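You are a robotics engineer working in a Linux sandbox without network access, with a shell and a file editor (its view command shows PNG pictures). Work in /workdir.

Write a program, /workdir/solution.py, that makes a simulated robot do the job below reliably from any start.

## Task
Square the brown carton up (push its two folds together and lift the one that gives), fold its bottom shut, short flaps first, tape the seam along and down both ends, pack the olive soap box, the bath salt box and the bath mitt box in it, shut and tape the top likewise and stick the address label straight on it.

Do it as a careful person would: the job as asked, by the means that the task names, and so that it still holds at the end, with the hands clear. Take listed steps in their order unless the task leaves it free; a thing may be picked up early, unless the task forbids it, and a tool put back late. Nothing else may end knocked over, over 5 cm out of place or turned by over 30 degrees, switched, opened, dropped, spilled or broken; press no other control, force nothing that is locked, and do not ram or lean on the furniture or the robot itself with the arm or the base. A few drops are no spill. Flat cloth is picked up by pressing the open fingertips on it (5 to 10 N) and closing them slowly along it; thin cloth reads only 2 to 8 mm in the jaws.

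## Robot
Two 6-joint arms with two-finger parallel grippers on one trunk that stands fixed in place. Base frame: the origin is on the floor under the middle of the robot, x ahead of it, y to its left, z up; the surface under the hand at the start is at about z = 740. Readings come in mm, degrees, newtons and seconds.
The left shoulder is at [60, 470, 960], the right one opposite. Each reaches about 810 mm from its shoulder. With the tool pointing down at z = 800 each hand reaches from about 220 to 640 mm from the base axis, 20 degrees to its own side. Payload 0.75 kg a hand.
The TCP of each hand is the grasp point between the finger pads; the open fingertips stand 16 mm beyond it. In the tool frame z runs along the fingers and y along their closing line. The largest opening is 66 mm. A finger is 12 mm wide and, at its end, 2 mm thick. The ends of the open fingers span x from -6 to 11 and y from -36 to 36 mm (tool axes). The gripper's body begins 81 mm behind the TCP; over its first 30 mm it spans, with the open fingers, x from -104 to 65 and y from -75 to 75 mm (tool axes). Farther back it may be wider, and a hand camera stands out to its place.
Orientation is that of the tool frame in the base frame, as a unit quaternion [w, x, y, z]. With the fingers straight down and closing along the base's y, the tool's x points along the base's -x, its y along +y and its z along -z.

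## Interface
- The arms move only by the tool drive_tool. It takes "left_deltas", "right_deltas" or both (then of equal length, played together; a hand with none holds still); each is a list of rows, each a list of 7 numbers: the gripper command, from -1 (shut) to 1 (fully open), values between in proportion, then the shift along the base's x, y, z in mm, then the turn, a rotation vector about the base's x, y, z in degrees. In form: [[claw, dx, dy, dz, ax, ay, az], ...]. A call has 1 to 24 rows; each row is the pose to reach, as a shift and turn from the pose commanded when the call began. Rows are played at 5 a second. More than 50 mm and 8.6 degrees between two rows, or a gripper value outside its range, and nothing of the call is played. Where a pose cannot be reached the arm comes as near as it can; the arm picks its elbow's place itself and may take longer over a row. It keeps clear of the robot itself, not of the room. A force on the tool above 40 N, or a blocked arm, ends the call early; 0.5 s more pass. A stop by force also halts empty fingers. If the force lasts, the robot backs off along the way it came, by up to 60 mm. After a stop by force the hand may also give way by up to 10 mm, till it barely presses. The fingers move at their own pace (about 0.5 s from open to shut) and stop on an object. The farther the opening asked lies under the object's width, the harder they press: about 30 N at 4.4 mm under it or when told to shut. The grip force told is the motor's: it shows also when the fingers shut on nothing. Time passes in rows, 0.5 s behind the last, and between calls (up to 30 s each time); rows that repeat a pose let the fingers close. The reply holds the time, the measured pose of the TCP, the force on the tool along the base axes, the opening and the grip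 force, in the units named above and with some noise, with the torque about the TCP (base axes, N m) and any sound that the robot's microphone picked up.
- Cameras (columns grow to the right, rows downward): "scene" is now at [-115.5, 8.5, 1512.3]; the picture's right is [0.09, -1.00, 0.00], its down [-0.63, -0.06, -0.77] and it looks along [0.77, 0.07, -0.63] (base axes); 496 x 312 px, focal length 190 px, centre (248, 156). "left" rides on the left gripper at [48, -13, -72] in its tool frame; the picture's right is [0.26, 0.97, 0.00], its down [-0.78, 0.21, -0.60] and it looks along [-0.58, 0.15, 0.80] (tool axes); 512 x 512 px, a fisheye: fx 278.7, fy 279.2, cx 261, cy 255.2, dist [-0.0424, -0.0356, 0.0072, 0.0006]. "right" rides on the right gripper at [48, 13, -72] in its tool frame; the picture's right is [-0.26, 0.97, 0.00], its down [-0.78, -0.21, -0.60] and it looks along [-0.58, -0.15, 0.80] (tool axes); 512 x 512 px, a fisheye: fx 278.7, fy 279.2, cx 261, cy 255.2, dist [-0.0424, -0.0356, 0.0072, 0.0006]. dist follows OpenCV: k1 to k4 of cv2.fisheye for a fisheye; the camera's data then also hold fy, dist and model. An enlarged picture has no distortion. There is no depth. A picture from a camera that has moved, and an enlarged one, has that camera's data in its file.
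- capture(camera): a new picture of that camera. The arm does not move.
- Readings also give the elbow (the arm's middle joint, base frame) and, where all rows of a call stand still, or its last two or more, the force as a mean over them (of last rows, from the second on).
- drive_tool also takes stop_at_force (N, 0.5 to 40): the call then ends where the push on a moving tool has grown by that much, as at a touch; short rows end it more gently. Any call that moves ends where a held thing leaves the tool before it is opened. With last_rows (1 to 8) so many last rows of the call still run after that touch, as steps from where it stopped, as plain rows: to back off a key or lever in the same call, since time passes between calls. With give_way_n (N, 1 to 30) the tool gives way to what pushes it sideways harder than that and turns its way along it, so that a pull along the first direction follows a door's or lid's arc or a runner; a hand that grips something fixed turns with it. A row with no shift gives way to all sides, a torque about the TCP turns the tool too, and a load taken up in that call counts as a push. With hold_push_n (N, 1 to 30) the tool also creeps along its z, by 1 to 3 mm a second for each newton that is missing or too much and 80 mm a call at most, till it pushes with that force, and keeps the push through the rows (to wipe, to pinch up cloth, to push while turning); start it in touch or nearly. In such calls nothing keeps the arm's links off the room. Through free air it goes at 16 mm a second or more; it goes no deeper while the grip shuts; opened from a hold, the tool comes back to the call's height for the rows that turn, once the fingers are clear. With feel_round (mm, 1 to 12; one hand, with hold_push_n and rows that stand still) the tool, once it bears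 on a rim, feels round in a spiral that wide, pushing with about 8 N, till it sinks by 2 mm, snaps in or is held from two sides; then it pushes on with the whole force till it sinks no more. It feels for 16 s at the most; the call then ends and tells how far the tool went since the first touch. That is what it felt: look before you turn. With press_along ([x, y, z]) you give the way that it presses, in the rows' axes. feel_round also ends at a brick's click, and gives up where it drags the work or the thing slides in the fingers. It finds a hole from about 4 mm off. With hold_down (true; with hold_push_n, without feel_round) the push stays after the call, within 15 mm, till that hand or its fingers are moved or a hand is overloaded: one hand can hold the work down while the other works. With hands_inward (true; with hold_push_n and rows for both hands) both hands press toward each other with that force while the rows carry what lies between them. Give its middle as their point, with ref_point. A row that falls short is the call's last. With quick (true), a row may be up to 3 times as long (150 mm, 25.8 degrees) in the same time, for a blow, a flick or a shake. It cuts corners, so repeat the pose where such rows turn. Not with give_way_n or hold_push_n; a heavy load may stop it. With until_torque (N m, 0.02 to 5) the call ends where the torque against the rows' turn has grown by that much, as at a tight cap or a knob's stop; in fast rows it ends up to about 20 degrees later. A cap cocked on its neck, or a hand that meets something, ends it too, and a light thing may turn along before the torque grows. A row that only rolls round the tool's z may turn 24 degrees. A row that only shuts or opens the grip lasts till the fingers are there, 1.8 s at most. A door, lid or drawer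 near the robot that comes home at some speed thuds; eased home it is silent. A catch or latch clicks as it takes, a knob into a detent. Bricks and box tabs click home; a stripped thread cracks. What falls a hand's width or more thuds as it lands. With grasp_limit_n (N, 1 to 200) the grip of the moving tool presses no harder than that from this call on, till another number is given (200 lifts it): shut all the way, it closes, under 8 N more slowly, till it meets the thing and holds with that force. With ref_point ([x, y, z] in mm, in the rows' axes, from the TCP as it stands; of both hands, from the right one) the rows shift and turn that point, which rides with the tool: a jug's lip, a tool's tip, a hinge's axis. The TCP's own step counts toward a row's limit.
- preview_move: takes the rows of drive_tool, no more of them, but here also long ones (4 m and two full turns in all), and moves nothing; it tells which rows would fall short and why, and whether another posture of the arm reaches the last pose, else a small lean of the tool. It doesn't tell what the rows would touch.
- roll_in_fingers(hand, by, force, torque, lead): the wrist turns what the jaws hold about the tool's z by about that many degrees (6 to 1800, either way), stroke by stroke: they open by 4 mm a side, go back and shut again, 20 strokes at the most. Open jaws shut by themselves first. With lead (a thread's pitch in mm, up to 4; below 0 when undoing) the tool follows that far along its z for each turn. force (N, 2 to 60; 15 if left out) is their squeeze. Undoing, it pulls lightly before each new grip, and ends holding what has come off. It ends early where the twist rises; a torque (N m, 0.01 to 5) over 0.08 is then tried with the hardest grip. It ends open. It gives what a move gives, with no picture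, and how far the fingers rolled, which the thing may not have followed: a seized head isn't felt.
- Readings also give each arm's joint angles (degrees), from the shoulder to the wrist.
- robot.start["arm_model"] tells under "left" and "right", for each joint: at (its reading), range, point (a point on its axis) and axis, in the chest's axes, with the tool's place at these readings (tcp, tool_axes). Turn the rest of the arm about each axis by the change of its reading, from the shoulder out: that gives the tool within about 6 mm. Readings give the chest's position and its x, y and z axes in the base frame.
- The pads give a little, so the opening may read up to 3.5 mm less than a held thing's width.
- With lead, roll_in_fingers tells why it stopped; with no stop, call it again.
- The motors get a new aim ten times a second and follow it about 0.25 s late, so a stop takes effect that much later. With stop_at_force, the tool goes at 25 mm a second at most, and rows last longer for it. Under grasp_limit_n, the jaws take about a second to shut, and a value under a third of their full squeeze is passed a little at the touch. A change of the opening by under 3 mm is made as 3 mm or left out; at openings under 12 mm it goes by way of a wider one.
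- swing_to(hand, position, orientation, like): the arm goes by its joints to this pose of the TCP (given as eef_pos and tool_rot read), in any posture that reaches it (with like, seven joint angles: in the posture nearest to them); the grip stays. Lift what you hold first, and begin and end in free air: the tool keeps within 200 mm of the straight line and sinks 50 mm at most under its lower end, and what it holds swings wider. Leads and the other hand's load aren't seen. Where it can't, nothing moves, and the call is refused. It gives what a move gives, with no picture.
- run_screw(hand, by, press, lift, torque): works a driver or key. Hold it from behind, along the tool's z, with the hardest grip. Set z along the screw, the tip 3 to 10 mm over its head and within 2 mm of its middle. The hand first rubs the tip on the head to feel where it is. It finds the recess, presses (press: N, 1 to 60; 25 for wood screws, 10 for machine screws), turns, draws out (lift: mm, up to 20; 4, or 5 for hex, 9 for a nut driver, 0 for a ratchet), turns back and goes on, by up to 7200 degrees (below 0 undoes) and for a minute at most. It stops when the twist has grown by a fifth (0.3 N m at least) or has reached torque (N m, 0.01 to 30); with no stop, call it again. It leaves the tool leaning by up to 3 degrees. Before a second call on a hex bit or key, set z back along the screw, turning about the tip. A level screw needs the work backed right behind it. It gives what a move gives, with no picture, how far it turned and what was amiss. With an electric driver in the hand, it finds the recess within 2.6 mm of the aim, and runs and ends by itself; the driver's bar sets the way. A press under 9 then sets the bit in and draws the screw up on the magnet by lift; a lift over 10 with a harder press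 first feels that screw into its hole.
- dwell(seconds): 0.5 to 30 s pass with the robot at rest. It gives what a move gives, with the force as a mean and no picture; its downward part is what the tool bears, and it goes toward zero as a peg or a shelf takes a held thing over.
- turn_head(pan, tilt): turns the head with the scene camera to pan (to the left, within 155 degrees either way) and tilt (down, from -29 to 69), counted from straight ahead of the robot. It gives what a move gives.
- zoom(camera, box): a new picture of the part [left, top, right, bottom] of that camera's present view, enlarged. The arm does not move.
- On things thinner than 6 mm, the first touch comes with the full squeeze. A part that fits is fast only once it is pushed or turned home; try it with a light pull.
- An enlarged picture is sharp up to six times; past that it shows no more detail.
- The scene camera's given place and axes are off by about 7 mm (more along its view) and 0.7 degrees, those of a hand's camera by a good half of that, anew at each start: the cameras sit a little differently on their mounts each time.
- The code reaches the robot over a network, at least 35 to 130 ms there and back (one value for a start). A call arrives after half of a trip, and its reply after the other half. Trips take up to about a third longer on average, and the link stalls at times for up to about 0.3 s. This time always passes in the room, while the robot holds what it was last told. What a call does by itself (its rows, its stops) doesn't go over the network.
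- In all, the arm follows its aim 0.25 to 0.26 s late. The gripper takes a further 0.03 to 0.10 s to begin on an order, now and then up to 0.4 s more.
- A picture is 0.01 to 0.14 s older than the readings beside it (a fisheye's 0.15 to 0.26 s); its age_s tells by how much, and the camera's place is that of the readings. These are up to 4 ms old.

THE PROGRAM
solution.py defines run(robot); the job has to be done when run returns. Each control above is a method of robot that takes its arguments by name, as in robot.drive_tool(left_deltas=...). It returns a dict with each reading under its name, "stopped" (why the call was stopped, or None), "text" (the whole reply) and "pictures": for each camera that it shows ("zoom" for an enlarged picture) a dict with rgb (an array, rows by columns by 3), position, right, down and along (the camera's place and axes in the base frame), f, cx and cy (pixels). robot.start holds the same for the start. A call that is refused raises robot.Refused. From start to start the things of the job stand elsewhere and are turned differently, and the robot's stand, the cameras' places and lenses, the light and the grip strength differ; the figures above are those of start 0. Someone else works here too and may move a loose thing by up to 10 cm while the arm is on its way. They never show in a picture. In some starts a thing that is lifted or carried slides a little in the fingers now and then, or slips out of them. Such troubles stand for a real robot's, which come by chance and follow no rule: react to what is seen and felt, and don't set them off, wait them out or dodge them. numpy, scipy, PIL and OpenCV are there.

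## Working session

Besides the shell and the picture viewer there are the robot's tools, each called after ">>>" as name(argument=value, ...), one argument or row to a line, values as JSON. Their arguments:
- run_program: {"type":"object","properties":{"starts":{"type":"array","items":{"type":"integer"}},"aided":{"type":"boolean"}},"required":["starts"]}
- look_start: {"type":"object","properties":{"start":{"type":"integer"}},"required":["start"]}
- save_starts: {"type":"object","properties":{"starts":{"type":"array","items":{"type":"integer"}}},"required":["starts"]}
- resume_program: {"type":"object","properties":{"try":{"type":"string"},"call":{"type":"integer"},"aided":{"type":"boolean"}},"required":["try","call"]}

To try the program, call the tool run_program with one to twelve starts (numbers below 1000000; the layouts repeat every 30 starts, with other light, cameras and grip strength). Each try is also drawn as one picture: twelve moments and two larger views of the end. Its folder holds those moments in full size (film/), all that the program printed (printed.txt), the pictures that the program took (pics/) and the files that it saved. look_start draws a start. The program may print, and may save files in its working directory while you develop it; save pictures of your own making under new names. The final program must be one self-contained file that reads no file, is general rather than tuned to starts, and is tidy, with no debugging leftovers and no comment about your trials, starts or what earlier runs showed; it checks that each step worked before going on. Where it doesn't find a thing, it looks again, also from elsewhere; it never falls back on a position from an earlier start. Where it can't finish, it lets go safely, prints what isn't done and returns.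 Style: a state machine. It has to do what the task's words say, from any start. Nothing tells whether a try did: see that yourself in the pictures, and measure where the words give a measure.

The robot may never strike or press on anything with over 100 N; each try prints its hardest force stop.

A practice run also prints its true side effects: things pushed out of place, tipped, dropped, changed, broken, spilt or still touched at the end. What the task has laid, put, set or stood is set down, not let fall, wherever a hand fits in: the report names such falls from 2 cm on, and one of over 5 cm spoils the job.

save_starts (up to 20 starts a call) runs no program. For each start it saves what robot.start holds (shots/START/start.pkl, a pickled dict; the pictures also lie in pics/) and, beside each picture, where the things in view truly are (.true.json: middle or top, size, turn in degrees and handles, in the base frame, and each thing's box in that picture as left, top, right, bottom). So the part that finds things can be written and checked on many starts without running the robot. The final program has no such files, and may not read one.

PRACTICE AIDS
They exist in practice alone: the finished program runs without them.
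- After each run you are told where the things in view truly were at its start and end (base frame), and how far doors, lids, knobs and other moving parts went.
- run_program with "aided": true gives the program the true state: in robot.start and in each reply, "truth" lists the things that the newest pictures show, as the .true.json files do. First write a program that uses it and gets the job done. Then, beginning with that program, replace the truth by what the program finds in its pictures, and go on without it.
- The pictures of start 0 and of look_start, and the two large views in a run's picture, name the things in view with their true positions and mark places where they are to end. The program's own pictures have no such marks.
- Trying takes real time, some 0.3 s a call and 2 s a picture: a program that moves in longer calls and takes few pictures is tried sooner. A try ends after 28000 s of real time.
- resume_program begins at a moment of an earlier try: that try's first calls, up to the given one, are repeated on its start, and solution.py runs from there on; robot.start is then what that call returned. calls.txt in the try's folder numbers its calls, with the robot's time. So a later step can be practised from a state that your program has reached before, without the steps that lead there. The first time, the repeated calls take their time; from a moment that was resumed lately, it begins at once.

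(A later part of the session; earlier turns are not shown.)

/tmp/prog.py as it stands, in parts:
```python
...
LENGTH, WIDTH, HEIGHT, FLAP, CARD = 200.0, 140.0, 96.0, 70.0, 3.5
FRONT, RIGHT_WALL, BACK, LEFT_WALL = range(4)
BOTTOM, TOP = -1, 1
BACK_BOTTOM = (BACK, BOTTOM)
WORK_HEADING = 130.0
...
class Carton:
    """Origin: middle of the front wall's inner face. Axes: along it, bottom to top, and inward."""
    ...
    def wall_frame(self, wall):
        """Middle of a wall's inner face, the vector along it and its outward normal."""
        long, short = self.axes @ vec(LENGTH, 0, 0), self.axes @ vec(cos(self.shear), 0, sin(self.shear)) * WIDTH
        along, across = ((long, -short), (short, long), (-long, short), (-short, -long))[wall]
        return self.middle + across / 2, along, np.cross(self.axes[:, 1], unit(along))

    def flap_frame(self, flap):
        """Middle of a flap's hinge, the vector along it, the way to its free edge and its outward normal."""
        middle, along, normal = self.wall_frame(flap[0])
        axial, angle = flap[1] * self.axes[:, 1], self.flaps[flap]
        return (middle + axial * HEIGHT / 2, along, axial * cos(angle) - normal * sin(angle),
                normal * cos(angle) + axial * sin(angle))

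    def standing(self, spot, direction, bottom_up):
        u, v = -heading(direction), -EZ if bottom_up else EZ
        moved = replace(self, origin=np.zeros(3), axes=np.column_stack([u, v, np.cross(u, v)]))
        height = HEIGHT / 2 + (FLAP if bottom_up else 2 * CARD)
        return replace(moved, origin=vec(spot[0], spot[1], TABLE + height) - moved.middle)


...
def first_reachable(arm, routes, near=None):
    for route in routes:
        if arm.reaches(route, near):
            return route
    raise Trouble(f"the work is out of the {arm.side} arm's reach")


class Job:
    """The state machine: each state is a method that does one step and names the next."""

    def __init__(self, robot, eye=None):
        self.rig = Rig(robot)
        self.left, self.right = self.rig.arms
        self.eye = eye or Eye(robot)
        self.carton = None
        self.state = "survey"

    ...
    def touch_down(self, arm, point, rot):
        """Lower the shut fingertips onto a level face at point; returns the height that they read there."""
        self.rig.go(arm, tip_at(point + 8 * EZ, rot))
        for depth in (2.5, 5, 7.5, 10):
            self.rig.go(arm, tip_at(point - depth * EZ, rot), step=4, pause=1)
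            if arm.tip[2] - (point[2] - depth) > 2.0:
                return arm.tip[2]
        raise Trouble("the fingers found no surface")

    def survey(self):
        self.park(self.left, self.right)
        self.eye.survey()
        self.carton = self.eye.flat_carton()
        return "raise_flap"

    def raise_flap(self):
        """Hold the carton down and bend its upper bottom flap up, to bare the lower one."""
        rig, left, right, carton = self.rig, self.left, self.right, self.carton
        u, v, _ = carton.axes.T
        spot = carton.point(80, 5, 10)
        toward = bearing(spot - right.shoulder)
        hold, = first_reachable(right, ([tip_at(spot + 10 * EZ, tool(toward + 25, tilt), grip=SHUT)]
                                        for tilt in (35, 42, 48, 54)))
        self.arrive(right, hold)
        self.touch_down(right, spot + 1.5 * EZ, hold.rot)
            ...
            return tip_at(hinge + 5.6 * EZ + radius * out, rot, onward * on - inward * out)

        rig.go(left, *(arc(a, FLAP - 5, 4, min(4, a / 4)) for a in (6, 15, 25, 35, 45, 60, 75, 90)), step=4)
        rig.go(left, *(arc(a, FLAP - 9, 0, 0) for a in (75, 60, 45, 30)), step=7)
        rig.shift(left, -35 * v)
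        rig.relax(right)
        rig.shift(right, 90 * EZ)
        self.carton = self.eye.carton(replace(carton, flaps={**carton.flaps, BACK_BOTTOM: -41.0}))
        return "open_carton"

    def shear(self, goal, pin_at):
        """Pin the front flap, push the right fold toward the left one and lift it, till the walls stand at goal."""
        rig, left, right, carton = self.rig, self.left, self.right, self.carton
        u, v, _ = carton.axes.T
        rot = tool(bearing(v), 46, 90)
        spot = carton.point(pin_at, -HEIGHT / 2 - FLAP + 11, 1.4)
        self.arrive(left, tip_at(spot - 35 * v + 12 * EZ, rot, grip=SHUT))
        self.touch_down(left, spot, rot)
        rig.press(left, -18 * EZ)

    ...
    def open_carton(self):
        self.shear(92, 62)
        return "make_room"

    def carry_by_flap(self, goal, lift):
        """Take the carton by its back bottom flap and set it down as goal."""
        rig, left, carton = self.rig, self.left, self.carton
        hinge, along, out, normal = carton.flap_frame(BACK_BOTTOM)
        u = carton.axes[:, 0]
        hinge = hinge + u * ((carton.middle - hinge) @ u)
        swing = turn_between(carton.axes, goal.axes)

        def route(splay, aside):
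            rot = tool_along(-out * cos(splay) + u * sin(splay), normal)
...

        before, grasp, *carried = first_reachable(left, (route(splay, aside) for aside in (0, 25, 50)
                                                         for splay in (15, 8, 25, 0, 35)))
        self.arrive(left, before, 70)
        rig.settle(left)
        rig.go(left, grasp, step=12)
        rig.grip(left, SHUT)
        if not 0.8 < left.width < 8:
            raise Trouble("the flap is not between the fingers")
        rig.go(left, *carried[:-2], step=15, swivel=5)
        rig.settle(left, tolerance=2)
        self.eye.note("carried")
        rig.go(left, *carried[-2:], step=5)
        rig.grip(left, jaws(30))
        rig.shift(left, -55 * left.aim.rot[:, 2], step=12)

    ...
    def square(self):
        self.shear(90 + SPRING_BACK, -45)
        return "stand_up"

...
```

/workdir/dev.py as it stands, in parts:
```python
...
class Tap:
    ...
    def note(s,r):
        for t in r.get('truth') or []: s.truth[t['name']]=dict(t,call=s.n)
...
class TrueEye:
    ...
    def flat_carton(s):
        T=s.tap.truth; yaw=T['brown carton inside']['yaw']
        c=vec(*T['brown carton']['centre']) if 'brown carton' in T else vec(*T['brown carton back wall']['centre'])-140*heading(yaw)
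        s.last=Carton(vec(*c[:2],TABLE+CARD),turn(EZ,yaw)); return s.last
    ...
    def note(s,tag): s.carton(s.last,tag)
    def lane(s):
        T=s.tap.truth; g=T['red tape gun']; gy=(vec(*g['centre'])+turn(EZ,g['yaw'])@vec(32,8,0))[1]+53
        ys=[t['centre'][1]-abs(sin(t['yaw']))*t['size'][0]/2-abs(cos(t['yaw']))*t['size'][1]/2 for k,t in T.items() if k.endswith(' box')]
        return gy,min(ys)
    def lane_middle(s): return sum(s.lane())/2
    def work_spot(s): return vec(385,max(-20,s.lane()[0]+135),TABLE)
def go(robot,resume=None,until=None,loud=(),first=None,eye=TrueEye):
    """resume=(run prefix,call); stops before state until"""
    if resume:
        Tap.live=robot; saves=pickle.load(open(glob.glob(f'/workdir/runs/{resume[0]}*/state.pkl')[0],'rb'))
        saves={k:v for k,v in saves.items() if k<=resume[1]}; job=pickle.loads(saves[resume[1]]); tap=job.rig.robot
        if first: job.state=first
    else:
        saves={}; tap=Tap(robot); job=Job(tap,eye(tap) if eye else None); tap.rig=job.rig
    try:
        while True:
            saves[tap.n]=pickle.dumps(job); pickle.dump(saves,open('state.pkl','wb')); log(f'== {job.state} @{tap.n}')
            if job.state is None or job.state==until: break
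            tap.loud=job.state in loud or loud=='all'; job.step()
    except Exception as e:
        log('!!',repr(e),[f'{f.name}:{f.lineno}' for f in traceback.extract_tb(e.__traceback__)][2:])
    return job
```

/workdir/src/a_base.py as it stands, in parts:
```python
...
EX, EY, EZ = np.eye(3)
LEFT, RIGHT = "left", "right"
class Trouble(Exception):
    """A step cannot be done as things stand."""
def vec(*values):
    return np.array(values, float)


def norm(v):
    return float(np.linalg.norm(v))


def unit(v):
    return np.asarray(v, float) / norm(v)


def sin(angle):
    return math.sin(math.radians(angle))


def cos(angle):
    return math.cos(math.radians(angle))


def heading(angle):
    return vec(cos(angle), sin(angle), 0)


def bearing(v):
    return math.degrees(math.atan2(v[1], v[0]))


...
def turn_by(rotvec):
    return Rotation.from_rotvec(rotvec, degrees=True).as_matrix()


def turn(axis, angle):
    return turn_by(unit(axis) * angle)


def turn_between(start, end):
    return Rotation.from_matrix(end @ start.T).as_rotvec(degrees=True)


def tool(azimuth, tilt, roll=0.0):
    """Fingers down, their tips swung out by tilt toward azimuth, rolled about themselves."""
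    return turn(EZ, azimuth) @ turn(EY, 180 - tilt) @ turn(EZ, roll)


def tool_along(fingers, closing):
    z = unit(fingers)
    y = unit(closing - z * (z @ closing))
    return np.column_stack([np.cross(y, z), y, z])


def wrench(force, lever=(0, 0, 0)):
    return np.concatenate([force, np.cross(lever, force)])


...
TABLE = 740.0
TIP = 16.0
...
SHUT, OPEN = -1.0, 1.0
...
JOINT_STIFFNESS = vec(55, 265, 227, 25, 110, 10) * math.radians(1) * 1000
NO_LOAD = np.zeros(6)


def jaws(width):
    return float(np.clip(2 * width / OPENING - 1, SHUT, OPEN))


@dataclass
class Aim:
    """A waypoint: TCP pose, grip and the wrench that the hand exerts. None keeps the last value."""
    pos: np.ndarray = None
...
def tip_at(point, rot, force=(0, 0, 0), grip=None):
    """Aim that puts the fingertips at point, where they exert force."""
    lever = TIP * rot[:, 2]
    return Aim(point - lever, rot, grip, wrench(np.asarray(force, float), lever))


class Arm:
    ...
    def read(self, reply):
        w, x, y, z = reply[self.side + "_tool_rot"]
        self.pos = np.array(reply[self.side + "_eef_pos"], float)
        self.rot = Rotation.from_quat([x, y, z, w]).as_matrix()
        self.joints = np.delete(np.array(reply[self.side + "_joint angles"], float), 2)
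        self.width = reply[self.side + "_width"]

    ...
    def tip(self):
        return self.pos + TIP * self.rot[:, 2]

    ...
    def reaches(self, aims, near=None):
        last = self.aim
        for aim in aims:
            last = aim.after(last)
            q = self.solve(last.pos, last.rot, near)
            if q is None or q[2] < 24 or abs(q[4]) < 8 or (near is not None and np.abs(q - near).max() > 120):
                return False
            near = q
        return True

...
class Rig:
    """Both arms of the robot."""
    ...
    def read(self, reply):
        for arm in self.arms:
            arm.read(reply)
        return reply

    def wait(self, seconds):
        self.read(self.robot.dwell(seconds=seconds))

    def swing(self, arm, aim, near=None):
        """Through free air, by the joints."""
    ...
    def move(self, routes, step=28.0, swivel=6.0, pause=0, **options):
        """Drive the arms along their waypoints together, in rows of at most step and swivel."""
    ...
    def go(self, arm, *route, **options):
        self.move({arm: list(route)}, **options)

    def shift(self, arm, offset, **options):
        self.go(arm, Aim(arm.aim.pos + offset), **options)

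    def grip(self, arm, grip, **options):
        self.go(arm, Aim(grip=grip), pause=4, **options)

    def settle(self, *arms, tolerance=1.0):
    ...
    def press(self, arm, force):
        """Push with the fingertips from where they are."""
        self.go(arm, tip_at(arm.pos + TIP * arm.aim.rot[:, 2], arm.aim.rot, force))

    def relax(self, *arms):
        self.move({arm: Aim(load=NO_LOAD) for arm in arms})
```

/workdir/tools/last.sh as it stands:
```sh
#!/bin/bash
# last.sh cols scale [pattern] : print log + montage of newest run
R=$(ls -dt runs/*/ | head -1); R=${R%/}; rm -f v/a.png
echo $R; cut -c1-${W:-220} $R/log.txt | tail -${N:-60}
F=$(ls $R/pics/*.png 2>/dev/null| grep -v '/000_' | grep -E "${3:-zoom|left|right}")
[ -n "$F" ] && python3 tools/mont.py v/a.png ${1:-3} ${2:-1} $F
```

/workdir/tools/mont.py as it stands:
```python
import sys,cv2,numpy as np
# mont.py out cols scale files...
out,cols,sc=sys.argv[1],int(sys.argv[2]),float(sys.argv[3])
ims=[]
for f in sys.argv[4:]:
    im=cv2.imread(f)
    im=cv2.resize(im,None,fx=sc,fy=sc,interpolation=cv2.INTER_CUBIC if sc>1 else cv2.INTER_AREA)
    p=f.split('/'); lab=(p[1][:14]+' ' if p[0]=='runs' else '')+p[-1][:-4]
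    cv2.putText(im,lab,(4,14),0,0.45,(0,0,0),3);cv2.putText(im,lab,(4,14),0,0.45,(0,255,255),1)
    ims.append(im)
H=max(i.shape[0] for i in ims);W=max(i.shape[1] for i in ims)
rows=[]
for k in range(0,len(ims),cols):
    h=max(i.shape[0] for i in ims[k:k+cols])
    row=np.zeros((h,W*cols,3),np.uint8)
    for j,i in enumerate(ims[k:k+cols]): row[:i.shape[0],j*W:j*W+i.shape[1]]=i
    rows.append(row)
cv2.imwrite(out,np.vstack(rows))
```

View /workdir/v/a.png

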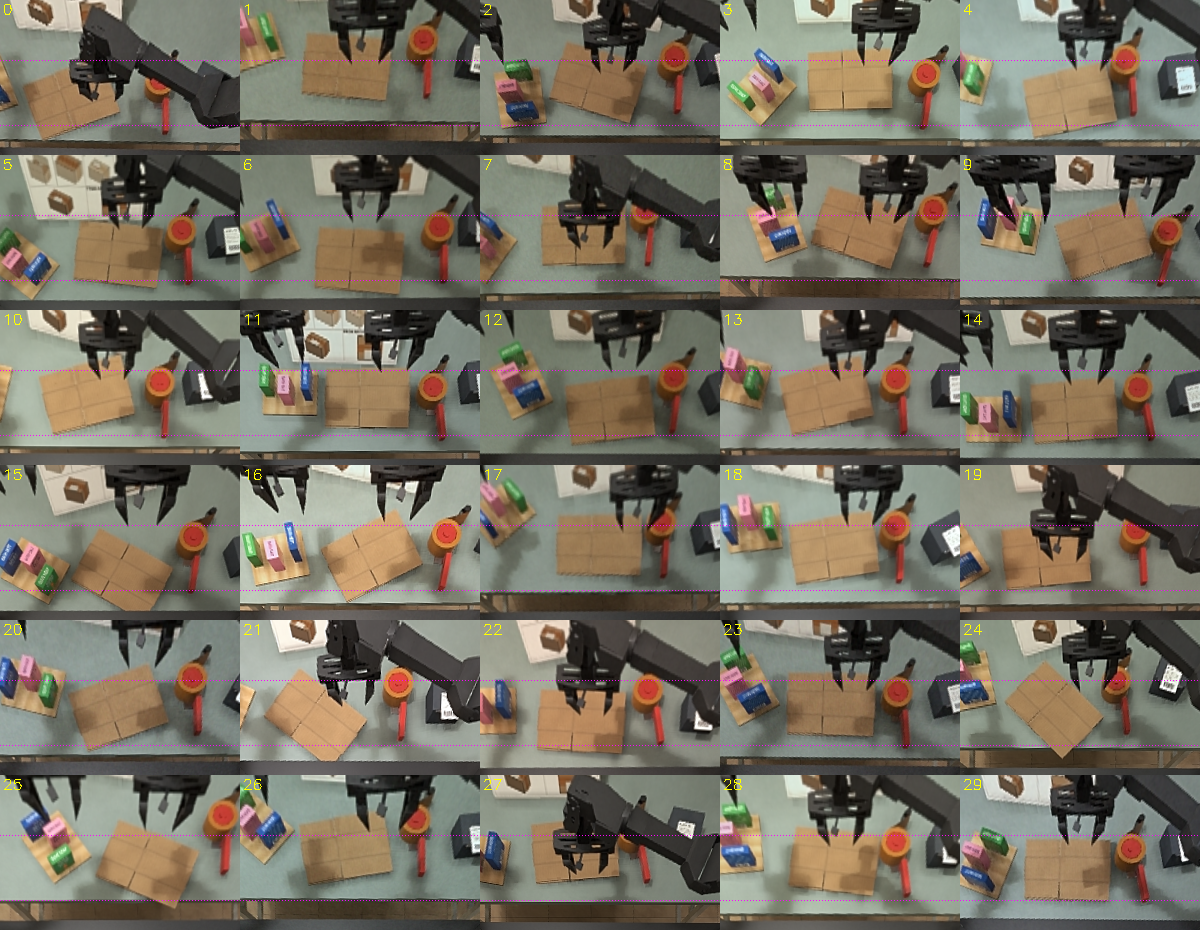

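```bash
cd /workdir; python3 - <<'E'
s=open('src/a_base.py').read()
s=s.replace('''NO_LOAD = np.zeros(6)
''','''NO_LOAD = np.zeros(6)
TRUNK_EDGE_X, TRUNK_EDGE_Z = 167.0, 825.0
HAND_BALLS = np.array([(0, 40, -72, 55), (0, -40, -72, 55), (-91, 0, -108, 39), (0, 0, -152, 58), (0, 0, -195, 44)])


def trunk_gap(aim):
    centres = aim.pos + HAND_BALLS[:, :3] @ aim.rot.T
    beyond = np.maximum(centres[:, [0, 2]] - (TRUNK_EDGE_X, TRUNK_EDGE_Z), 0)
    return np.min(np.hypot(*beyond.T) - HAND_BALLS[:, 3])
''')
s=s.replace('''            if q is None or q[2] < 24 or abs(q[4]) < 8 or (near is not None and np.abs(q - near).max() > 120):
                return False
''','''            if q is None or q[2] < 24 or abs(q[4]) < 8 or trunk_gap(last) < 8:
                return False
            if near is not None and np.abs(q - near).max() > 120:
                return False
''')
s=s.replace('''def wrench(''','''def tool_leaning(direction, lean, sideways=0.0, closing=None):
    """Fingers down, their tips swung by lean along direction and by sideways to the left of it."""
    left = np.cross(EZ, direction)
    fingers = (sin(lean) * direction - cos(lean) * EZ) * cos(sideways) + sin(sideways) * left
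    return tool_along(fingers, direction * cos(lean) + EZ * sin(lean) if closing is None else closing)


def rolled(rot, angle):
    return rot @ turn(EZ, angle)


def wrench(''')
open('src/a_base.py','w').write(s)
E
cat > src/c_job.py <<'E'


# ---------------------------------------------------------------- the job

PARKED = {LEFT: vec(250, 650, 1100), RIGHT: vec(250, -650, 1100)}
SPRING_BACK = 54.0
CREASE_TORQUE = 350.0


def first_reachable(arm, routes, near=None):
    for route in routes:
        if arm.reaches(route, near):
            return route
    raise Trouble(f"the work is out of the {arm.side} arm's reach")


def between(start, end, share, height=0.0):
    """Turn and new middle of a carton on its way from start to end."""
    return (turn_by(share * turn_between(start.axes, end.axes)),
            start.middle + share * (end.middle - start.middle) + height * EZ)


class Job:
    """The state machine: each state is a method that does one step and names the next."""

    def __init__(self, robot, eye=None):
        self.rig = Rig(robot)
        self.left, self.right = self.rig.arms
        self.eye = eye or Eye(robot)
        self.carton = None
        self.end = BOTTOM
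        self.over_square = SPRING_BACK
        self.state = "survey"

    def step(self):
        self.state = getattr(self, self.state)()

    # ------------------------------------------------------------ moves that several states use

    def park(self, *arms):
        for arm in arms:
            self.rig.swing(arm, Aim(PARKED[arm.side], tool(0, 0), load=NO_LOAD))

    def hover(self, arm, aim, height=110.0):
        """Swing in above aim, as high as the arm reaches."""
        above, = first_reachable(arm, ([replace(aim, pos=aim.pos + EZ * height * share)]
                                       for share in (1, 0.8, 0.6, 0.4, 0)))
        self.rig.swing(arm, above)

    def arrive(self, arm, aim, height=110.0):
        self.hover(arm, aim, height)
        self.rig.go(arm, aim)

    def touch_down(self, arm, point, rot):
        """Lower the shut fingertips onto a level face at point; returns the height that they read there."""
        self.rig.go(arm, tip_at(point + 8 * EZ, rot))
        for depth in (2.5, 5, 7.5, 10, 12.5):
            self.rig.go(arm, tip_at(point - depth * EZ, rot), step=4, pause=1)
            if arm.tip[2] - (point[2] - depth) > 2.5:
                return arm.tip[2]
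        raise Trouble("the fingers found no surface")

    # ------------------------------------------------------------ squaring up

    def survey(self):
        self.park(self.left, self.right)
        self.eye.survey()
        self.carton = self.eye.flat_carton()
        return "slide_flat"

    def slide_flat(self):
        """Draw the flat carton to where both hands can work on it."""
        rig, carton, goal = self.rig, self.carton, self.eye.flat_place()
        if norm(goal.middle - carton.middle) < 22 and norm(turn_between(carton.axes, goal.axes)) < 7:
            return "raise_flap"
        routes = {}
        for arm, along in ((self.left, -35), (self.right, 175)):
            spot = carton.point(along, 0, 8)
            path = [middle + spin @ (spot - carton.middle)
                    for spin, middle in (between(carton, goal, share) for share in np.linspace(0, 1, 6))]
            toward = bearing(path[3] - arm.shoulder)
            routes[arm] = first_reachable(arm, ([tip_at(p, tool(toward, tilt), grip=SHUT) for p in path]
                                                for tilt in (12, 22, 32, 42, 52)))
        for arm, route in routes.items():
            self.arrive(arm, replace(route[0], pos=route[0].pos + 12 * EZ))
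            drop = self.touch_down(arm, route[0].pos + TIP * route[0].rot[:, 2], route[0].rot) - TABLE - 11.5
            pull = 3 * unit(route[-1].pos - route[0].pos)
            routes[arm] = [replace(aim, pos=aim.pos + drop * EZ, load=wrench(min(i, 1) * pull - 7 * EZ))
                           for i, aim in enumerate(route)]
        rig.move(routes, step=8, pause=2)
        rig.relax(*rig.arms)
        rig.move({arm: Aim(arm.pos + 70 * EZ) for arm in rig.arms})
        self.park(*rig.arms)
        self.carton = self.eye.carton(goal)
        return "slide_flat"

    def raise_flap(self):
        """Hold the carton down and bend its upper bottom flap up, to bare the lower one."""
        rig, left, right, carton = self.rig, self.left, self.right, self.carton
        u, v, _ = carton.axes.T
        hold, = first_reachable(right, ([tip_at(spot, tool(bearing(spot - right.shoulder) + 25, tilt), grip=SHUT)]
                                        for spot in (carton.point(along, 5, 20) for along in (80, 110, 140))
                                        for tilt in (35, 42, 48, 54)))
        self.arrive(right, hold)
        self.touch_down(right, hold.pos + TIP * hold.rot[:, 2] - 11.5 * EZ, hold.rot)
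        rig.press(right, -20 * EZ)

        hinge = carton.point(60, -HEIGHT / 2, 0)
        beside = hinge - (FLAP + 14) * v - CARD * EZ
        rot = first_reachable(left, ([tip_at(beside, tool(bearing(v) + aside, tilt, 90))]
                                     for tilt in (44, 38, 32, 26) for aside in (0, -15)))[0].rot
        self.arrive(left, tip_at(beside + 18 * EZ, rot, grip=SHUT))
        hinge[2] = self.touch_down(left, beside + 1.4 * EZ, rot) - 1.4
        rig.go(left, tip_at(hinge - (FLAP + 12) * v + 8 * EZ, rot), step=4)
        rig.settle(left, tolerance=1.5)
        rig.go(left, tip_at(hinge - (FLAP - 6) * v + 8 * EZ, rot), tip_at(hinge - (FLAP - 6) * v + 8 * EZ, rot, 3 * v),
               tip_at(hinge - (FLAP - 6) * v + 3.6 * EZ, rot, 3 * v), step=3)
        hinge += v * ((left.tip - hinge) @ v + FLAP - 1)

        def arc(angle, radius, inward, onward):
            out, on = sin(angle) * EZ - cos(angle) * v, sin(angle) * v + cos(angle) * EZ
            return tip_at(hinge + 5.6 * EZ + radius * out, rot, onward * on - inward * out)

        rig.go(left, *(arc(a, FLAP - 5, 4, min(4, a / 4)) for a in (6, 15, 25, 35, 45, 60, 75, 90)), step=4)
        rig.go(left, *(arc(a, FLAP - 9, 0, 0) for a in (75, 60, 45, 30)), step=7)
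        rig.go(left, arc(25, FLAP + 16, 0, 0))
        rig.relax(right)
        rig.move({right: Aim(right.aim.pos + 90 * EZ), left: Aim(left.aim.pos + 60 * EZ)})
        self.carton = self.eye.carton(replace(carton, flaps={**carton.flaps, BACK_BOTTOM: -41.0}))
        return "open_carton"

    def shear(self, goal):
        """Pin the front flap, push the right fold toward the left one and lift it, till the walls stand at goal."""
        rig, left, right, carton = self.rig, self.left, self.right, self.carton
        u, v, _ = carton.axes.T
        flat = carton.shear < 10
        spot = carton.point(62 if flat else 5, -HEIGHT / 2 - FLAP + 11, 1.4)
        before, *_ = first_reachable(left, ([tip_at(spot - 24 * v + 22 * EZ, rot, grip=SHUT), tip_at(spot, rot)]
                                            for tilt in (46, 42, 38) for aside in (0, -12)
                                            for rot in [tool(bearing(v) + aside, tilt, 90)]))
        self.arrive(left, before)
        self.touch_down(left, spot, before.rot)
        rig.press(left, -18 * EZ)

        hinge = carton.point(LENGTH / 2, -34 if flat else -20, 0)

        def arc(angle, radius, inward=0.0, onward=0.0):
            out, on = cos(angle) * u + sin(angle) * EZ, cos(angle) * EZ - sin(angle) * u
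            toward = np.interp(angle, (10, 90), (bearing(-u), bearing(hinge - right.shoulder) + 15))
            rot = tool(toward, np.interp(angle, (10, 60, 140), (12, 35, 55)), 90)
            return tip_at(hinge + radius * out, rot, onward * on - inward * out, SHUT)

        def lift(angle):
            radius, inward, onward = (np.interp(angle, (30, 70), ends) for ends in ((WIDTH, WIDTH - 12), (6, 0), (2, 3)))
            return arc(angle - np.interp(angle, (0, 60), (0, 2)), radius, inward, onward)

        if flat:
            start = arc(0, WIDTH + 14)
            self.arrive(right, replace(start, pos=start.pos + 10 * EZ))
            hinge[2] = self.touch_down(right, hinge + (WIDTH + 14) * u - CARD * EZ, start.rot) + CARD
            rig.go(right, arc(0.4, WIDTH + 12), step=4)
            rig.settle(right)
            rig.go(right, arc(0.4, WIDTH), arc(0.4, WIDTH, 6), step=4)
            hinge += u * np.clip((right.tip - hinge) @ u - WIDTH - 2, -10, 10)
        else:
            self.arrive(right, arc(carton.shear - 8, WIDTH + 24 if carton.shear < 60 else WIDTH - 12))
            rig.go(right, lift(carton.shear - 6), step=8)
        rig.go(right, *(lift(a) for a in np.linspace(carton.shear, goal, 12)[1:]), step=7, pause=2)
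        self.eye.note("pushed")
        rest = goal - self.over_square
        rig.go(right, *(arc(a, WIDTH - 10) for a in np.linspace(goal, rest - 14, 6)[1:]), arc(rest - 14, WIDTH + 25), step=14)
        rig.relax(left)
        rig.go(left, tip_at(spot + 6 * EZ, before.rot), before)
        rig.move({right: Aim(right.aim.pos + 70 * EZ), left: Aim(left.aim.pos + 60 * EZ - 10 * v)})
        self.park(right)
        self.carton = self.eye.carton(replace(carton, shear=rest))

    def open_carton(self):
        self.shear(98)
        return "make_room"

    def carry_by_flap(self, goal, lift):
        """Take the carton by its back bottom flap and set it down as goal."""
        rig, left, carton = self.rig, self.left, self.carton
        hinge, along, out, normal = carton.flap_frame(BACK_BOTTOM)
        u = carton.axes[:, 0]
        hinge = hinge + u * ((carton.middle - hinge) @ u)

        def route(splay, aside):
            rot = tool_along(-out * cos(splay) + u * sin(splay), normal)
            point = hinge + 45 * out - aside * u

            def carried(share, height):
                spin, middle = between(carton, goal, share, height)
                return Aim(middle + spin @ (point - carton.middle), spin @ rot, SHUT)

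            return [Aim(point - 55 * rot[:, 2], rot, jaws(46), NO_LOAD), Aim(point),
                    *(carried(share, lift) for share in np.linspace(0, 1, 7)), carried(1, 8), carried(1, -2)]

        before, grasp, *carried = first_reachable(left, (route(splay, aside) for aside in (0, 25, 50)
                                                         for splay in (15, 8, 25, 0, 35)))
        self.arrive(left, before, 70)
        rig.go(left, grasp, step=14)
        rig.grip(left, SHUT)
        if not 0.8 < left.width < 8:
            raise Trouble("the flap is not between the fingers")
        rig.go(left, *carried[:-2], step=18, swivel=5)
        self.eye.note("carried")
        rig.go(left, *carried[-2:], step=6)
        rig.grip(left, jaws(30))
        rig.shift(left, -55 * left.aim.rot[:, 2], step=14)

    def make_room(self):
        goal = replace(self.carton, origin=self.eye.squaring_place(), axes=turn(EZ, -90))
        if norm(goal.origin - self.carton.origin) > 15:
            self.carry_by_flap(goal, 25)
            self.rig.shift(self.left, 40 * EZ)
            self.park(self.left)
            self.carton = self.eye.carton(goal)
        return "square"

    def square(self):
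        self.shear(90 + self.over_square)
        if self.carton.shear < 87.5:
            self.over_square += 90 - self.carton.shear
            return "square"
        return "stand_up"

    def stand_up(self):
        goal = self.carton.standing(self.eye.work_spot(), WORK_HEADING, bottom_up=True)
        self.carry_by_flap(goal, 45)
        self.park(self.left)
        self.carton = self.eye.carton(goal)
        return "fold_short_flaps"

    # ------------------------------------------------------------ shutting

    def flap_of(self, arm, walls):
        """Of the flaps on these two walls, the one on the arm's side."""
        return min(((wall, self.end) for wall in walls),
                   key=lambda flap: norm(self.carton.flap_frame(flap)[0] - arm.shoulder))

    def on_flap(self, flap, angle, radius, rot, push=1.0, along=0.0):
        """Aim with the shut fingertips on a flap's outside, when it is folded by angle."""
        bent = replace(self.carton, flaps={flap: angle})
        hinge, line, out, normal = bent.flap_frame(flap)
        force = push * CREASE_TORQUE / radius * np.clip((angle - self.carton.flaps[flap]) / 40, 0, 1)
        return tip_at(hinge + radius * out + (CARD + 2) * normal + along * unit(line), rot, -force * normal, SHUT)

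    def fold_short_flaps(self, goal=135):
        rig, routes = self.rig, {}
        for arm in rig.arms:
            flap = self.flap_of(arm, (LEFT_WALL, RIGHT_WALL))
            hinge, _, _, _ = self.carton.flap_frame(flap)
            inward = -self.carton.wall_frame(flap[0])[2]
            aside = np.sign(np.cross(EZ, inward) @ (hinge - arm.shoulder))
            roll = 0 if tool_leaning(inward, 0)[:, 0] @ self.carton.axes[:, 2] < 0 else 180
            start = self.carton.flaps[flap] - 20

            def route(sideways):
                def pose(angle, push):
                    rot = tool_leaning(inward, np.interp(angle, (30, 90), (32, 20)),
                                       aside * sideways * np.interp(angle, (30, 110), (1, 0.4)))
                    return self.on_flap(flap, angle, 44, rolled(rot, roll), push)
                return [pose(a, 1) for a in np.linspace(start, goal, 12)] + [pose(a, 0) for a in np.linspace(goal, 25, 6)[1:]]

            routes[arm] = first_reachable(arm, (route(sideways) for sideways in (0, 8, 16, 24, 32)))
        for arm, route in routes.items():
            self.hover(arm, route[0], 70)
        rig.move({arm: route[0] for arm, route in routes.items()})
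        rig.move({arm: route[1:12] for arm, route in routes.items()}, step=7, pause=3)
        self.eye.note("folded")
        rig.move({arm: route[12:] for arm, route in routes.items()}, step=12)
        rig.move({arm: Aim(arm.aim.pos - 60 * arm.aim.rot[:, 2]) for arm in rig.arms})
        self.park(*rig.arms)
        self.carton = self.eye.carton(self.carton)
        return None
E
python3 - <<'E'
s=open('/workdir/dev.py').read()
old=s[s.index("    def lane(s):"):s.index("def go(robot")]
new='''    def lane(s):
        T=s.tap.truth; g=T['red tape gun']; gy=(vec(*g['centre'])+turn(EZ,g['yaw'])@vec(32,8,0))[1]+53
        def edge(t):
            k=np.linspace(-.5,.5,9); P=np.array([vec(*t['centre'])+i*t['size'][0]*heading(t['yaw'])+j*t['size'][1]*heading(t['yaw']+90) for i in k for j in k])
            P=P[(P[:,0]>335)&(P[:,0]<595)]; return P[:,1].min() if len(P) else 999
        by=min(edge(t) for k,t in T.items() if k.endswith(' box'))
        return gy,edge(T['gift board']) if 'gift board' in T else by-25,by
    def flat_place(s):
        gy,bd,by=s.lane(); y=min(gy+50+240,bd-12-100); y=max(y,(gy+bd)/2+70 if bd-gy<400 else y)
        return Carton(vec(465,y,TABLE+CARD),turn(EZ,-90))
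    def squaring_place(s):
        gy,bd,by=s.lane(); y=np.clip(0,gy+215,by-232) if by-gy>447 else by-232
        return vec(465,y,TABLE+CARD)
    def work_spot(s): return vec(385,max(-20,s.lane()[0]+135),TABLE)
'''
s=s.replace(old,new); open('/workdir/dev.py','w').write(s)
E
python3 tools/dry2.py $(seq 0 29)
```

```text
0 == fold_short_flaps @80 !! Trouble('the right arm cannot reach [460. -53. 996.]') ['fold_short_flaps:682', 'move:304', 'advance:237']
1 == None @89
2 == None @89
3 == None @89
4 == raise_flap @15 !! Trouble('the right arm cannot reach [468.  91. 765.]') ['raise_flap:513', 'td:24', 'go:341', 'move:304', 'advance:237']
5 == None @89
6 == None @89
7 == fold_short_flaps @80 !! Trouble('the right arm cannot reach [ 466.  -75. 1013.]') ['fold_short_flaps:682', 'move:304', 'advance:237']
8 == None @89
9 == None @89
10 == fold_short_flaps @80 !! Trouble('the right arm cannot reach [460. -57. 996.]') ['fold_short_flaps:682', 'move:304', 'advance:237']
11 == None @78
12 == None @89
13 == None @89
14 == None @89
15 == None @90
16 == None @89
17 == None @89
18 == None @89
19 == None @89
20 == None @89
21 == None @89
22 == None @89
23 == None @78
24 == None @89
25 == raise_flap @15 !! Trouble('the left arm cannot reach [399. -90. 821.]') ['raise_flap:532', 'go:341', 'move:304', 'advance:237']
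26 == None @89
27 == None @89
28 == None @89
29 == None @89
```

```bash
cd /workdir; cat > solution.py <<'E'
import sys; sys.path.insert(0,'/workdir')
from dev import *
def run(robot): go(robot,loud=('slide_flat','square','stand_up','fold_short_flaps'))
E
```

```text
(no output)
```

>>> run_program(
  starts=[3],
  aided=true,
)

```text
start 3: the program ran to its end; ended at 167 s after 105 calls; force stops 1, the hardest at 40 N; side effects: parcel right is still touched; parcel front bottom is still touched; picture: runs/039_start3/film.png
truly, at the start (base frame, mm): olive soap box middle [395.0, 375.0, 776.0], turned -132.0 degrees; brown carton inside top [439.0, 23.0, 813.0], turned -89.0 degrees; bath salt box middle [426.0, 293.0, 781.0], turned -132.0 degrees; bath mitt box middle [507.0, 267.0, 779.0], turned -132.0 degrees; address label middle [475.0, -552.0, 815.0], turned -69.0 degrees; brown carton back bottom flap middle [400.0, -118.0, 751.0], turned to 0.0 degrees (shut 90.0, open 0.0); brown carton back wall middle [484.0, -116.0, 751.0], turned to 178.0 degrees (shut 90.0, open 0.0); brown carton front bottom flap middle [397.0, 22.0, 742.0], turned to 0.0 degrees (shut 90.0, open 0.0); brown carton left bottom flap middle [400.0, 52.0, 748.0], turned to 0.0 degrees (shut 90.0, open 0.0); brown carton left wall middle [480.0, 54.0, 748.0], turned to 2.0 degrees (shut 90.0, open 0.0); brown carton back top flap middle [568.0, -114.0, 751.0], turned to 0.0 degrees (shut 90.0, open 0.0); red tape gun middle [432.0, -338.0, 769.0], turned -8.0 degrees; gift board middle [439.0, 308.0, 744.0], turned -132.0 degrees; brown carton front top flap middle [565.0, 26.0, 742.0], turned to 0.0 degrees (shut 90.0, open 0.0); brown carton left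 top flap middle [560.0, 56.0, 748.0], turned to 0.0 degrees (shut 90.0, open 0.0)
truly, at the end (base frame, mm): brown carton middle [480.0, 25.0, 742.0], turned -79.0 degrees; olive soap box middle [395.0, 375.0, 776.0], turned -132.0 degrees; brown carton inside top [439.0, 17.0, 813.0], turned -79.0 degrees; bath salt box middle [426.0, 293.0, 781.0], turned -132.0 degrees; bath mitt box middle [507.0, 267.0, 779.0], turned -132.0 degrees; address label middle [475.0, -552.0, 815.0], turned -69.0 degrees; brown carton front bottom flap middle [398.0, 9.0, 742.0], turned to -0.0 degrees (shut 90.0, open 0.0); brown carton right wall middle [490.0, -26.0, 794.0], turned to 135.0 degrees (shut 90.0, open 0.0); brown carton right bottom flap middle [412.0, -41.0, 794.0], turned to -0.1 degrees (shut 90.0, open 0.0); brown carton right top flap middle [569.0, -11.0, 794.0], turned to -0.0 degrees (shut 90.0, open 0.0); brown carton back wall middle [461.0, 122.0, 844.0], turned to 45.0 degrees (shut 90.0, open 0.0); brown carton back bottom flap middle [388.0, 108.0, 868.0], turned to -40.9 degrees (shut 90.0, open 0.0); brown carton front top flap middle [563.0, 41.0, 742.0], turned to 1.2 degrees (shut 90.0, open 0.0); brown carton back top flap middle [544.0, 138.0, 844.0], turned to 0.0 degrees (shut 90.0, open 0.0); brown carton left bottom flap middle [373.0, 157.0, 792.0], turned to 0.0 degrees (shut 90.0, open 0.0); brown carton left wall middle [452.0, 173.0, 792.0], turned to 135.0 degrees (shut 90.0, open 0.0)
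truly, parts that move: brown carton back bottom flap turns from 90 (shut) to 0 (open) degrees: 0 at the start, -82 to 0.6 on the way, -40.9 at the end; brown carton back wall turns from 90 (shut) to 0 (open) degrees: 178 at the start, 45 to 178 on the way, 45 at the end; brown carton front bottom flap turns from 90 (shut) to 0 (open) degrees: 0 at the start, -0.1 to 0.1 on the way, -0 at the end; brown carton left bottom flap turns from 90 (shut) to 0 (open) degrees: 0 at the start, 0 to 0 on the way, 0 at the end; brown carton left wall turns from 90 (shut) to 0 (open) degrees: 2 at the start, 2 to 135 on the way, 135 at the end; brown carton back top flap turns from 90 (shut) to 0 (open) degrees: 0 at the start, 0 to 0 on the way, 0 at the end; brown carton front top flap turns from 90 (shut) to 0 (open) degrees: 0 at the start, 0 to 1.2 on the way, 1.2 at the end; brown carton left top flap turns from 90 (shut) to 0 (open) degrees: 0 at the start, 0 to 0 on the way, 0 at the end
```

```bash
cd /workdir; N=120 tools/last.sh 3 0.8 zoom
```

```text
runs/039_start3
== survey @0
== slide_flat @4
[5] swing L p(476,59,890) e[-2.7 -2.2  0.6] F(-10,10,0) w65.9 
[6] drive L p(476,60,782) e[-2.3 -1.5  2.5] F(2,-2,4) w0.0 
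[7] drive L p(476,60,776) e[-2.6 -1.1  0.5] F(-3,1,3) w0.0 
[8] drive L p(476,60,766) e[-2.3 -1.1  0.8] F(-2,1,6) w0.0 
[9] drive L p(477,60,765) e[-1.9 -1.4  3.1] F(-4,2,7) w0.0 
[10] swing R p(481,-152,890) e[-1.3  1.3  0.9] F(-8,-6,0) w65.9 
[11] drive R p(481,-152,782) e[-1.   1.2  2.3] F(1,2,3) w0.0 
[12] drive R p(481,-152,776) e[-1.3  1.   0.7] F(1,0,3) w0.0 
[13] drive R p(482,-152,770) e[-0.4  1.4  5. ] F(-3,-2,9) w0.0 
[14] drive L p(465,49,765) e[ 2.5  3.1 -0.1] F(2,4,9) w0.0 R p(459,-168,770) e[-3.  0. -0.] F(9,7,3) w0.0 
[15] drive L p(464,42,770) e[ 1.7 -3.9  4.7] F(2,-3,-3) w0.0 R p(463,-168,773) e[0.9 1.  3. ] F(2,1,-3) w0.0 
[16] drive L p(464,42,840) e[ 0.1 -0.2 -0.4] F(1,1,-5) w0.0 R p(463,-168,842) e[-0.5  0.  -0.9] F(1,0,-6) w0.0 
[17] swing L p(251,650,1100) e[ 1.  -0.1  0.4] F(5,4,4) w0.0 
[18] swing R p(250,-649,1100) e[ 0.1  0.8 -0.4] F(3,-3,1) w0.0 
  look[19] mid(469,-58,746) u-90 uz=-0 vz=0 th=2 B(0,0,0,0) T(0,0,0,0) err 0 n1
== slide_flat @19
== raise_flap @19
  look[38] mid(471,-59,746) u-90 uz=0 vz=0 th=2 B(0,0,-41,0) T(0,0,0,0) err 4 n9
== open_carton @38
  pushed[58] mid(467,30,813) u-88 uz=0 vz=0 th=100 B(0,0,-41,0) T(0,0,0,0) err 3 n11
  look[64] mid(470,-35,791) u-87 uz=-0 vz=-0 th=42 B(0,0,-41,0) T(0,0,0,0) err 3 n11
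== make_room @64
  carried[70] mid(461,-66,805) u-89 uz=0 vz=-5 th=47 B(0,0,-38,0) T(0,0,0,0) err 3 n11
  look[76] mid(463,-65,791) u-90 uz=0 vz=-0 th=42 B(0,0,-41,0) T(0,0,0,0) err 0 n1
== square @76
[77] swing L p(319,-18,888) e[-1.4 -0.   0.3] F(-4,10,2) w30.4 
[78] drive L p(321,-17,778) e[ 0.3  0.8 -0.4] F(-2,9,4) w0.0 
[79] drive L p(346,-16,764) e[ 2.   2.2 -0.1] F(-3,10,4) w0.0 
[80] drive L p(347,-18,755) e[2.8 0.3 1.4] F(-4,11,6) w0.0 
[81] drive L p(348,-18,755) e[ 3.  -0.1  3.9] F(-3,8,6) w0.0 
[82] drive L p(348,-18,755) e[0.6 0.4 0.1] F(5,-6,22) w0.0 
[83] swing R p(442,-254,960) e[-0.3  1.4  0.2] F(-6,-3,-1) w0.0 
[84] drive R p(440,-254,850) e[-1.6  0.5  0.3] F(2,0,3) w0.0 
[85] drive R p(440,-228,841) e[-1.9  4.9  3.6] F(-10,-12,10) w0.0 
[86] drive R p(432,-78,877) e[ -3.6 -55.   45.8] F(-4,-5,3) w0.0 
[87] drive R p(440,-23,844) e[ 3.7  0.2 12.7] F(-13,-20,19) w0.0 
  pushed[88] mid(465,51,793) u-86 uz=-0 vz=-0 th=135 B(0,0,-41,0) T(1,0,0,0) err 3 n11
[89] drive R p(438,-163,914) e[-0.1 -1.4 -1.9] F(3,0,-6) w0.0 
[90] drive L p(349,-18,759) e[1.7 0.1 4.2] F(0,1,-4) w0.0 
[91] drive L p(321,-18,777) e[ 0.2 -0.4 -1.1] F(3,-11,-8) w0.0 
[92] drive L p(311,-19,838) e[ 0.5 -0.7  0.1] F(3,-12,-5) w0.0 R p(439,-163,984) e[ 0.6 -1.4 -1.8] F(2,1,-6) w0.0 
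[93] swing R p(250,-650,1100) e[ 0.3 -0.2  0.2] F(2,-2,-3) w0.0 
  look[94] mid(470,-9,813) u-85 uz=0 vz=0 th=81 B(0,0,-41,0) T(1,0,0,0) err 4 n11
== square @94
[95] swing L p(328,-15,887) e[ 0.4  0.3 -0.6] F(1,0,-5) w0.0 
[96] drive L p(328,-13,779) e[0.8 2.  0.8] F(-3,10,4) w0.0 
[97] drive L p(352,-11,766) e[0.9 1.6 1.5] F(-3,9,3) w0.0 
[98] drive L p(353,-12,755) e[1.6 0.9 1.9] F(-4,11,5) w0.0 
[99] drive L p(353,-13,755) e[2.  0.2 4. ] F(-4,11,8) w0.0 
[100] drive L p(354,-13,755) e[0.7 0.  0. ] F(7,-9,22) w0.0 
[101] swing R p(456,-145,989) e[-0.5  0.5  0.7] F(-6,-5,0) w0.0 
[102] drive R p(454,-147,880) e[-2.3 -0.9  1.9] F(1,1,4) w0.0 
[103] drive R p(449,-137,882) e[-7.4  8.7  3.2] F(0,-1,-2) w0.0 
[104] drive R p(437,-24,851) e[ -3.6 -24.9  36.4] F(-4,-6,5) w0.0 
[105] drive R p(457,-1,846) e[16.3 -1.5 31.5] F(0,-2,2) w0.0 stopped in row 12 (right hand): the force on the tool passed its limit at 40 N (the readings are from after the stop); the commanded pose is now the measured o
!! Trouble('a move was stopped (stopped in row 12 (right hand): the force on the tool passed its limit at 40 N (the readings are from after the stop); the commanded pose is now the measured one)') ['square:631', 'shear:5
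```

```bash
cd /workdir
python3 - <<'E'
s=open('src/c_job.py').read()
s=s.replace("def shear(self, goal):","def shear(self, goal, hold=0):")
s=s.replace('''        self.eye.note("pushed")
        rest = goal - self.over_square
''','''        if hold:
            rig.wait(hold)
        self.eye.note("pushed")
        rest = goal - SPRING_BACK
''')
s=s.replace('''        self.shear(90 + self.over_square)
        if self.carton.shear < 87.5:
            self.over_square += 90 - self.carton.shear
            return "square"
        return "stand_up"''','''        self.shear(OVER_SQUARE, hold=28)
        return "stand_up"''')
s=s.replace("        self.over_square = SPRING_BACK\n","")
s=s.replace("SPRING_BACK = 54.0","SPRING_BACK, OVER_SQUARE = 54.0, 138.0")
open('src/c_job.py','w').write(s)
s=open('src/a_base.py').read()
s=s.replace("q[2] < 24","q[2] < 34")
open('src/a_base.py','w').write(s)
E
python3 tools/dry2.py 3; cat > solution.py <<'E'
import sys; sys.path.insert(0,'/workdir')
from dev import *
def run(robot): go(robot,resume=('039',76),loud=('stand_up','fold_short_flaps'))
E
```

```text
3 == None @90
```

>>> resume_program(
  try="039_start3",
  call=76,
  aided=true,
)

```text
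start 3: the program ran to its end; ended at 218 s after 42 calls; force stops 0; side effects: none; picture: runs/040_start3/film.png
truly, at the start (base frame, mm): olive soap box middle [395.0, 375.0, 776.0], turned -132.0 degrees; brown carton inside top [439.0, 23.0, 813.0], turned -89.0 degrees; bath salt box middle [426.0, 293.0, 781.0], turned -132.0 degrees; bath mitt box middle [507.0, 267.0, 779.0], turned -132.0 degrees; address label middle [475.0, -552.0, 815.0], turned -69.0 degrees; brown carton back bottom flap middle [400.0, -118.0, 751.0], turned to 0.0 degrees (shut 90.0, open 0.0); brown carton back wall middle [484.0, -116.0, 751.0], turned to 178.0 degrees (shut 90.0, open 0.0); brown carton front bottom flap middle [397.0, 22.0, 742.0], turned to 0.0 degrees (shut 90.0, open 0.0); brown carton left bottom flap middle [400.0, 52.0, 748.0], turned to 0.0 degrees (shut 90.0, open 0.0); brown carton left wall middle [480.0, 54.0, 748.0], turned to 2.0 degrees (shut 90.0, open 0.0); brown carton back top flap middle [568.0, -114.0, 751.0], turned to 0.0 degrees (shut 90.0, open 0.0); red tape gun middle [432.0, -338.0, 769.0], turned -8.0 degrees; gift board middle [439.0, 308.0, 744.0], turned -132.0 degrees; brown carton front top flap middle [565.0, 26.0, 742.0], turned to 0.0 degrees (shut 90.0, open 0.0); brown carton left top flap middle [560.0, 56.0, 748.0], turned to 0.0 degrees (shut 90.0, open 0.0)
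truly, at the end (base frame, mm): brown carton middle [325.0, -65.0, 859.0], turned -50.0 degrees; olive soap box middle [395.0, 375.0, 776.0], turned -132.0 degrees; brown carton inside top [380.0, -19.0, 901.0], turned -50.0 degrees; bath salt box middle [426.0, 293.0, 781.0], turned -132.0 degrees; bath mitt box middle [507.0, 267.0, 779.0], turned -132.0 degrees; address label middle [475.0, -552.0, 815.0], turned -69.0 degrees; label feeder middle [511.0, -538.0, 777.0], turned -69.0 degrees
truly, parts that move: brown carton back bottom flap turns from 90 (shut) to 0 (open) degrees: 0 at the start, -82 to 0.6 on the way, -41.6 at the end; brown carton back wall turns from 90 (shut) to 0 (open) degrees: 178 at the start, 45 to 178 on the way, 90.3 at the end; brown carton front bottom flap turns from 90 (shut) to 0 (open) degrees: 0 at the start, -0.1 to 0.1 on the way, 0 at the end; brown carton left bottom flap turns from 90 (shut) to 0 (open) degrees: 0 at the start, 0 to 136.8 on the way, 74.1 at the end; brown carton left wall turns from 90 (shut) to 0 (open) degrees: 2 at the start, 2 to 135 on the way, 89.7 at the end; brown carton back top flap turns from 90 (shut) to 0 (open) degrees: 0 at the start, 0 to 1.2 on the way, 1.2 at the end; brown carton front top flap turns from 90 (shut) to 0 (open) degrees: 0 at the start, -0.1 to 1.2 on the way, -0.1 at the end; brown carton left top flap turns from 90 (shut) to 0 (open) degrees: 0 at the start, 0 to 0 on the way, 0 at the end
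```

```bash
cd /workdir; N=120 tools/last.sh 3 0.8 zoom
```

```text
runs/040_start3
== square @76
  pushed[89] mid(463,43,793) u-88 uz=-0 vz=-0 th=135 B(0,0,-41,0) T(1,0,0,0) err 4 n11
  look[95] mid(465,-3,814) u-88 uz=-0 vz=-0 th=92 B(0,0,-41,0) T(1,0,0,0) err 3 n11
== stand_up @95
[96] swing L p(343,7,1018) e[ 0.5 -0.3  0.1] F(3,-12,0) w0.0 
[97] drive L p(343,7,949) e[1.  0.2 1.1] F(0,-1,4) w46.1 
[98] drive L p(383,-4,914) e[0.7 1.6 1.1] F(-5,9,2) w46.1 
[99] drive L p(384,-6,914) e[1.4 0.1 1.3] F(-3,6,2) w2.5 
[100] drive L p(460,36,998) e[-1.  -7.4 12.8] F(1,0,1) w2.5 
[101] drive L p(462,45,985) e[ 1.3  1.1 -0.3] F(1,-1,2) w2.4 
  carried[102] mid(386,-16,901) u-50 uz=0 vz=-86 th=90 B(0,0,-44,0) T(1,0,0,0) err 4 n11
[103] drive L p(462,44,939) e[0.4 0.6 1.2] F(2,0,3) w2.4 
[104] drive L p(462,44,939) e[0.4 0.5 1. ] F(-2,1,-1) w30.4 
[105] drive L p(478,78,976) e[-0.3  1.3 -1.6] F(1,-1,-5) w30.4 
[106] swing L p(251,650,1100) e[ 0.8  0.2 -0.3] F(5,5,2) w30.4 
  look[107] mid(381,-18,859) u-50 uz=0 vz=-90 th=92 B(0,0,-41,0) T(1,0,0,0) err 0 n1
== fold_short_flaps @107
[108] swing L p(298,80,1030) e[-0.2  0.4  1.1] F(1,0,4) w30.4 
[109] swing R p(462,-114,1016) e[-2.7  1.6  1.2] F(-14,-8,-4) w0.0 
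[110] drive L p(298,80,960) e[-0.2  0.1  0.6] F(1,-2,4) w0.0 R p(464,-115,958) e[-1.2  0.9 -0.5] F(16,10,1) w0.0 
[111] drive L p(332,41,887) e[-4.9  3.9 -6.9] F(9,-11,1) w0.0 R p(430,-81,892) e[ 4.8 -8.3 -1.8] F(-3,6,13) w0.0 
[112] drive L p(332,41,887) e[-4.9  3.8 -6.8] F(9,-12,0) w0.0 R p(430,-81,892) e[ 4.8 -8.3 -1.8] F(-3,7,12) w0.0 
  folded[113] mid(380,-19,859) u-50 uz=-0 vz=-90 th=90 B(0,138,-42,137) T(0,0,1,0) err 6 n11
[114] drive L p(320,55,961) e[-0.1  0.  -0.5] F(5,-10,1) w0.0 R p(443,-92,962) e[ 0.8 -0.9  0.5] F(-12,-8,-3) w0.0 
[115] drive L p(299,79,1013) e[-0.   0.1  0. ] F(4,-8,-1) w0.0 R p(463,-115,1014) e[-0.3 -0.8  1.5] F(-14,-9,-4) w0.0 
[116] swing L p(251,650,1100) e[ 0.7 -0.3  0.3] F(1,2,-3) w0.0 
[117] swing R p(250,-650,1100) e[0.5 0.  0.4] F(5,-4,5) w0.0 
  look[118] mid(378,-17,859) u-50 uz=0 vz=-90 th=92 B(0,0,-41,0) T(1,0,0,0) err 0 n1
== None @118
```

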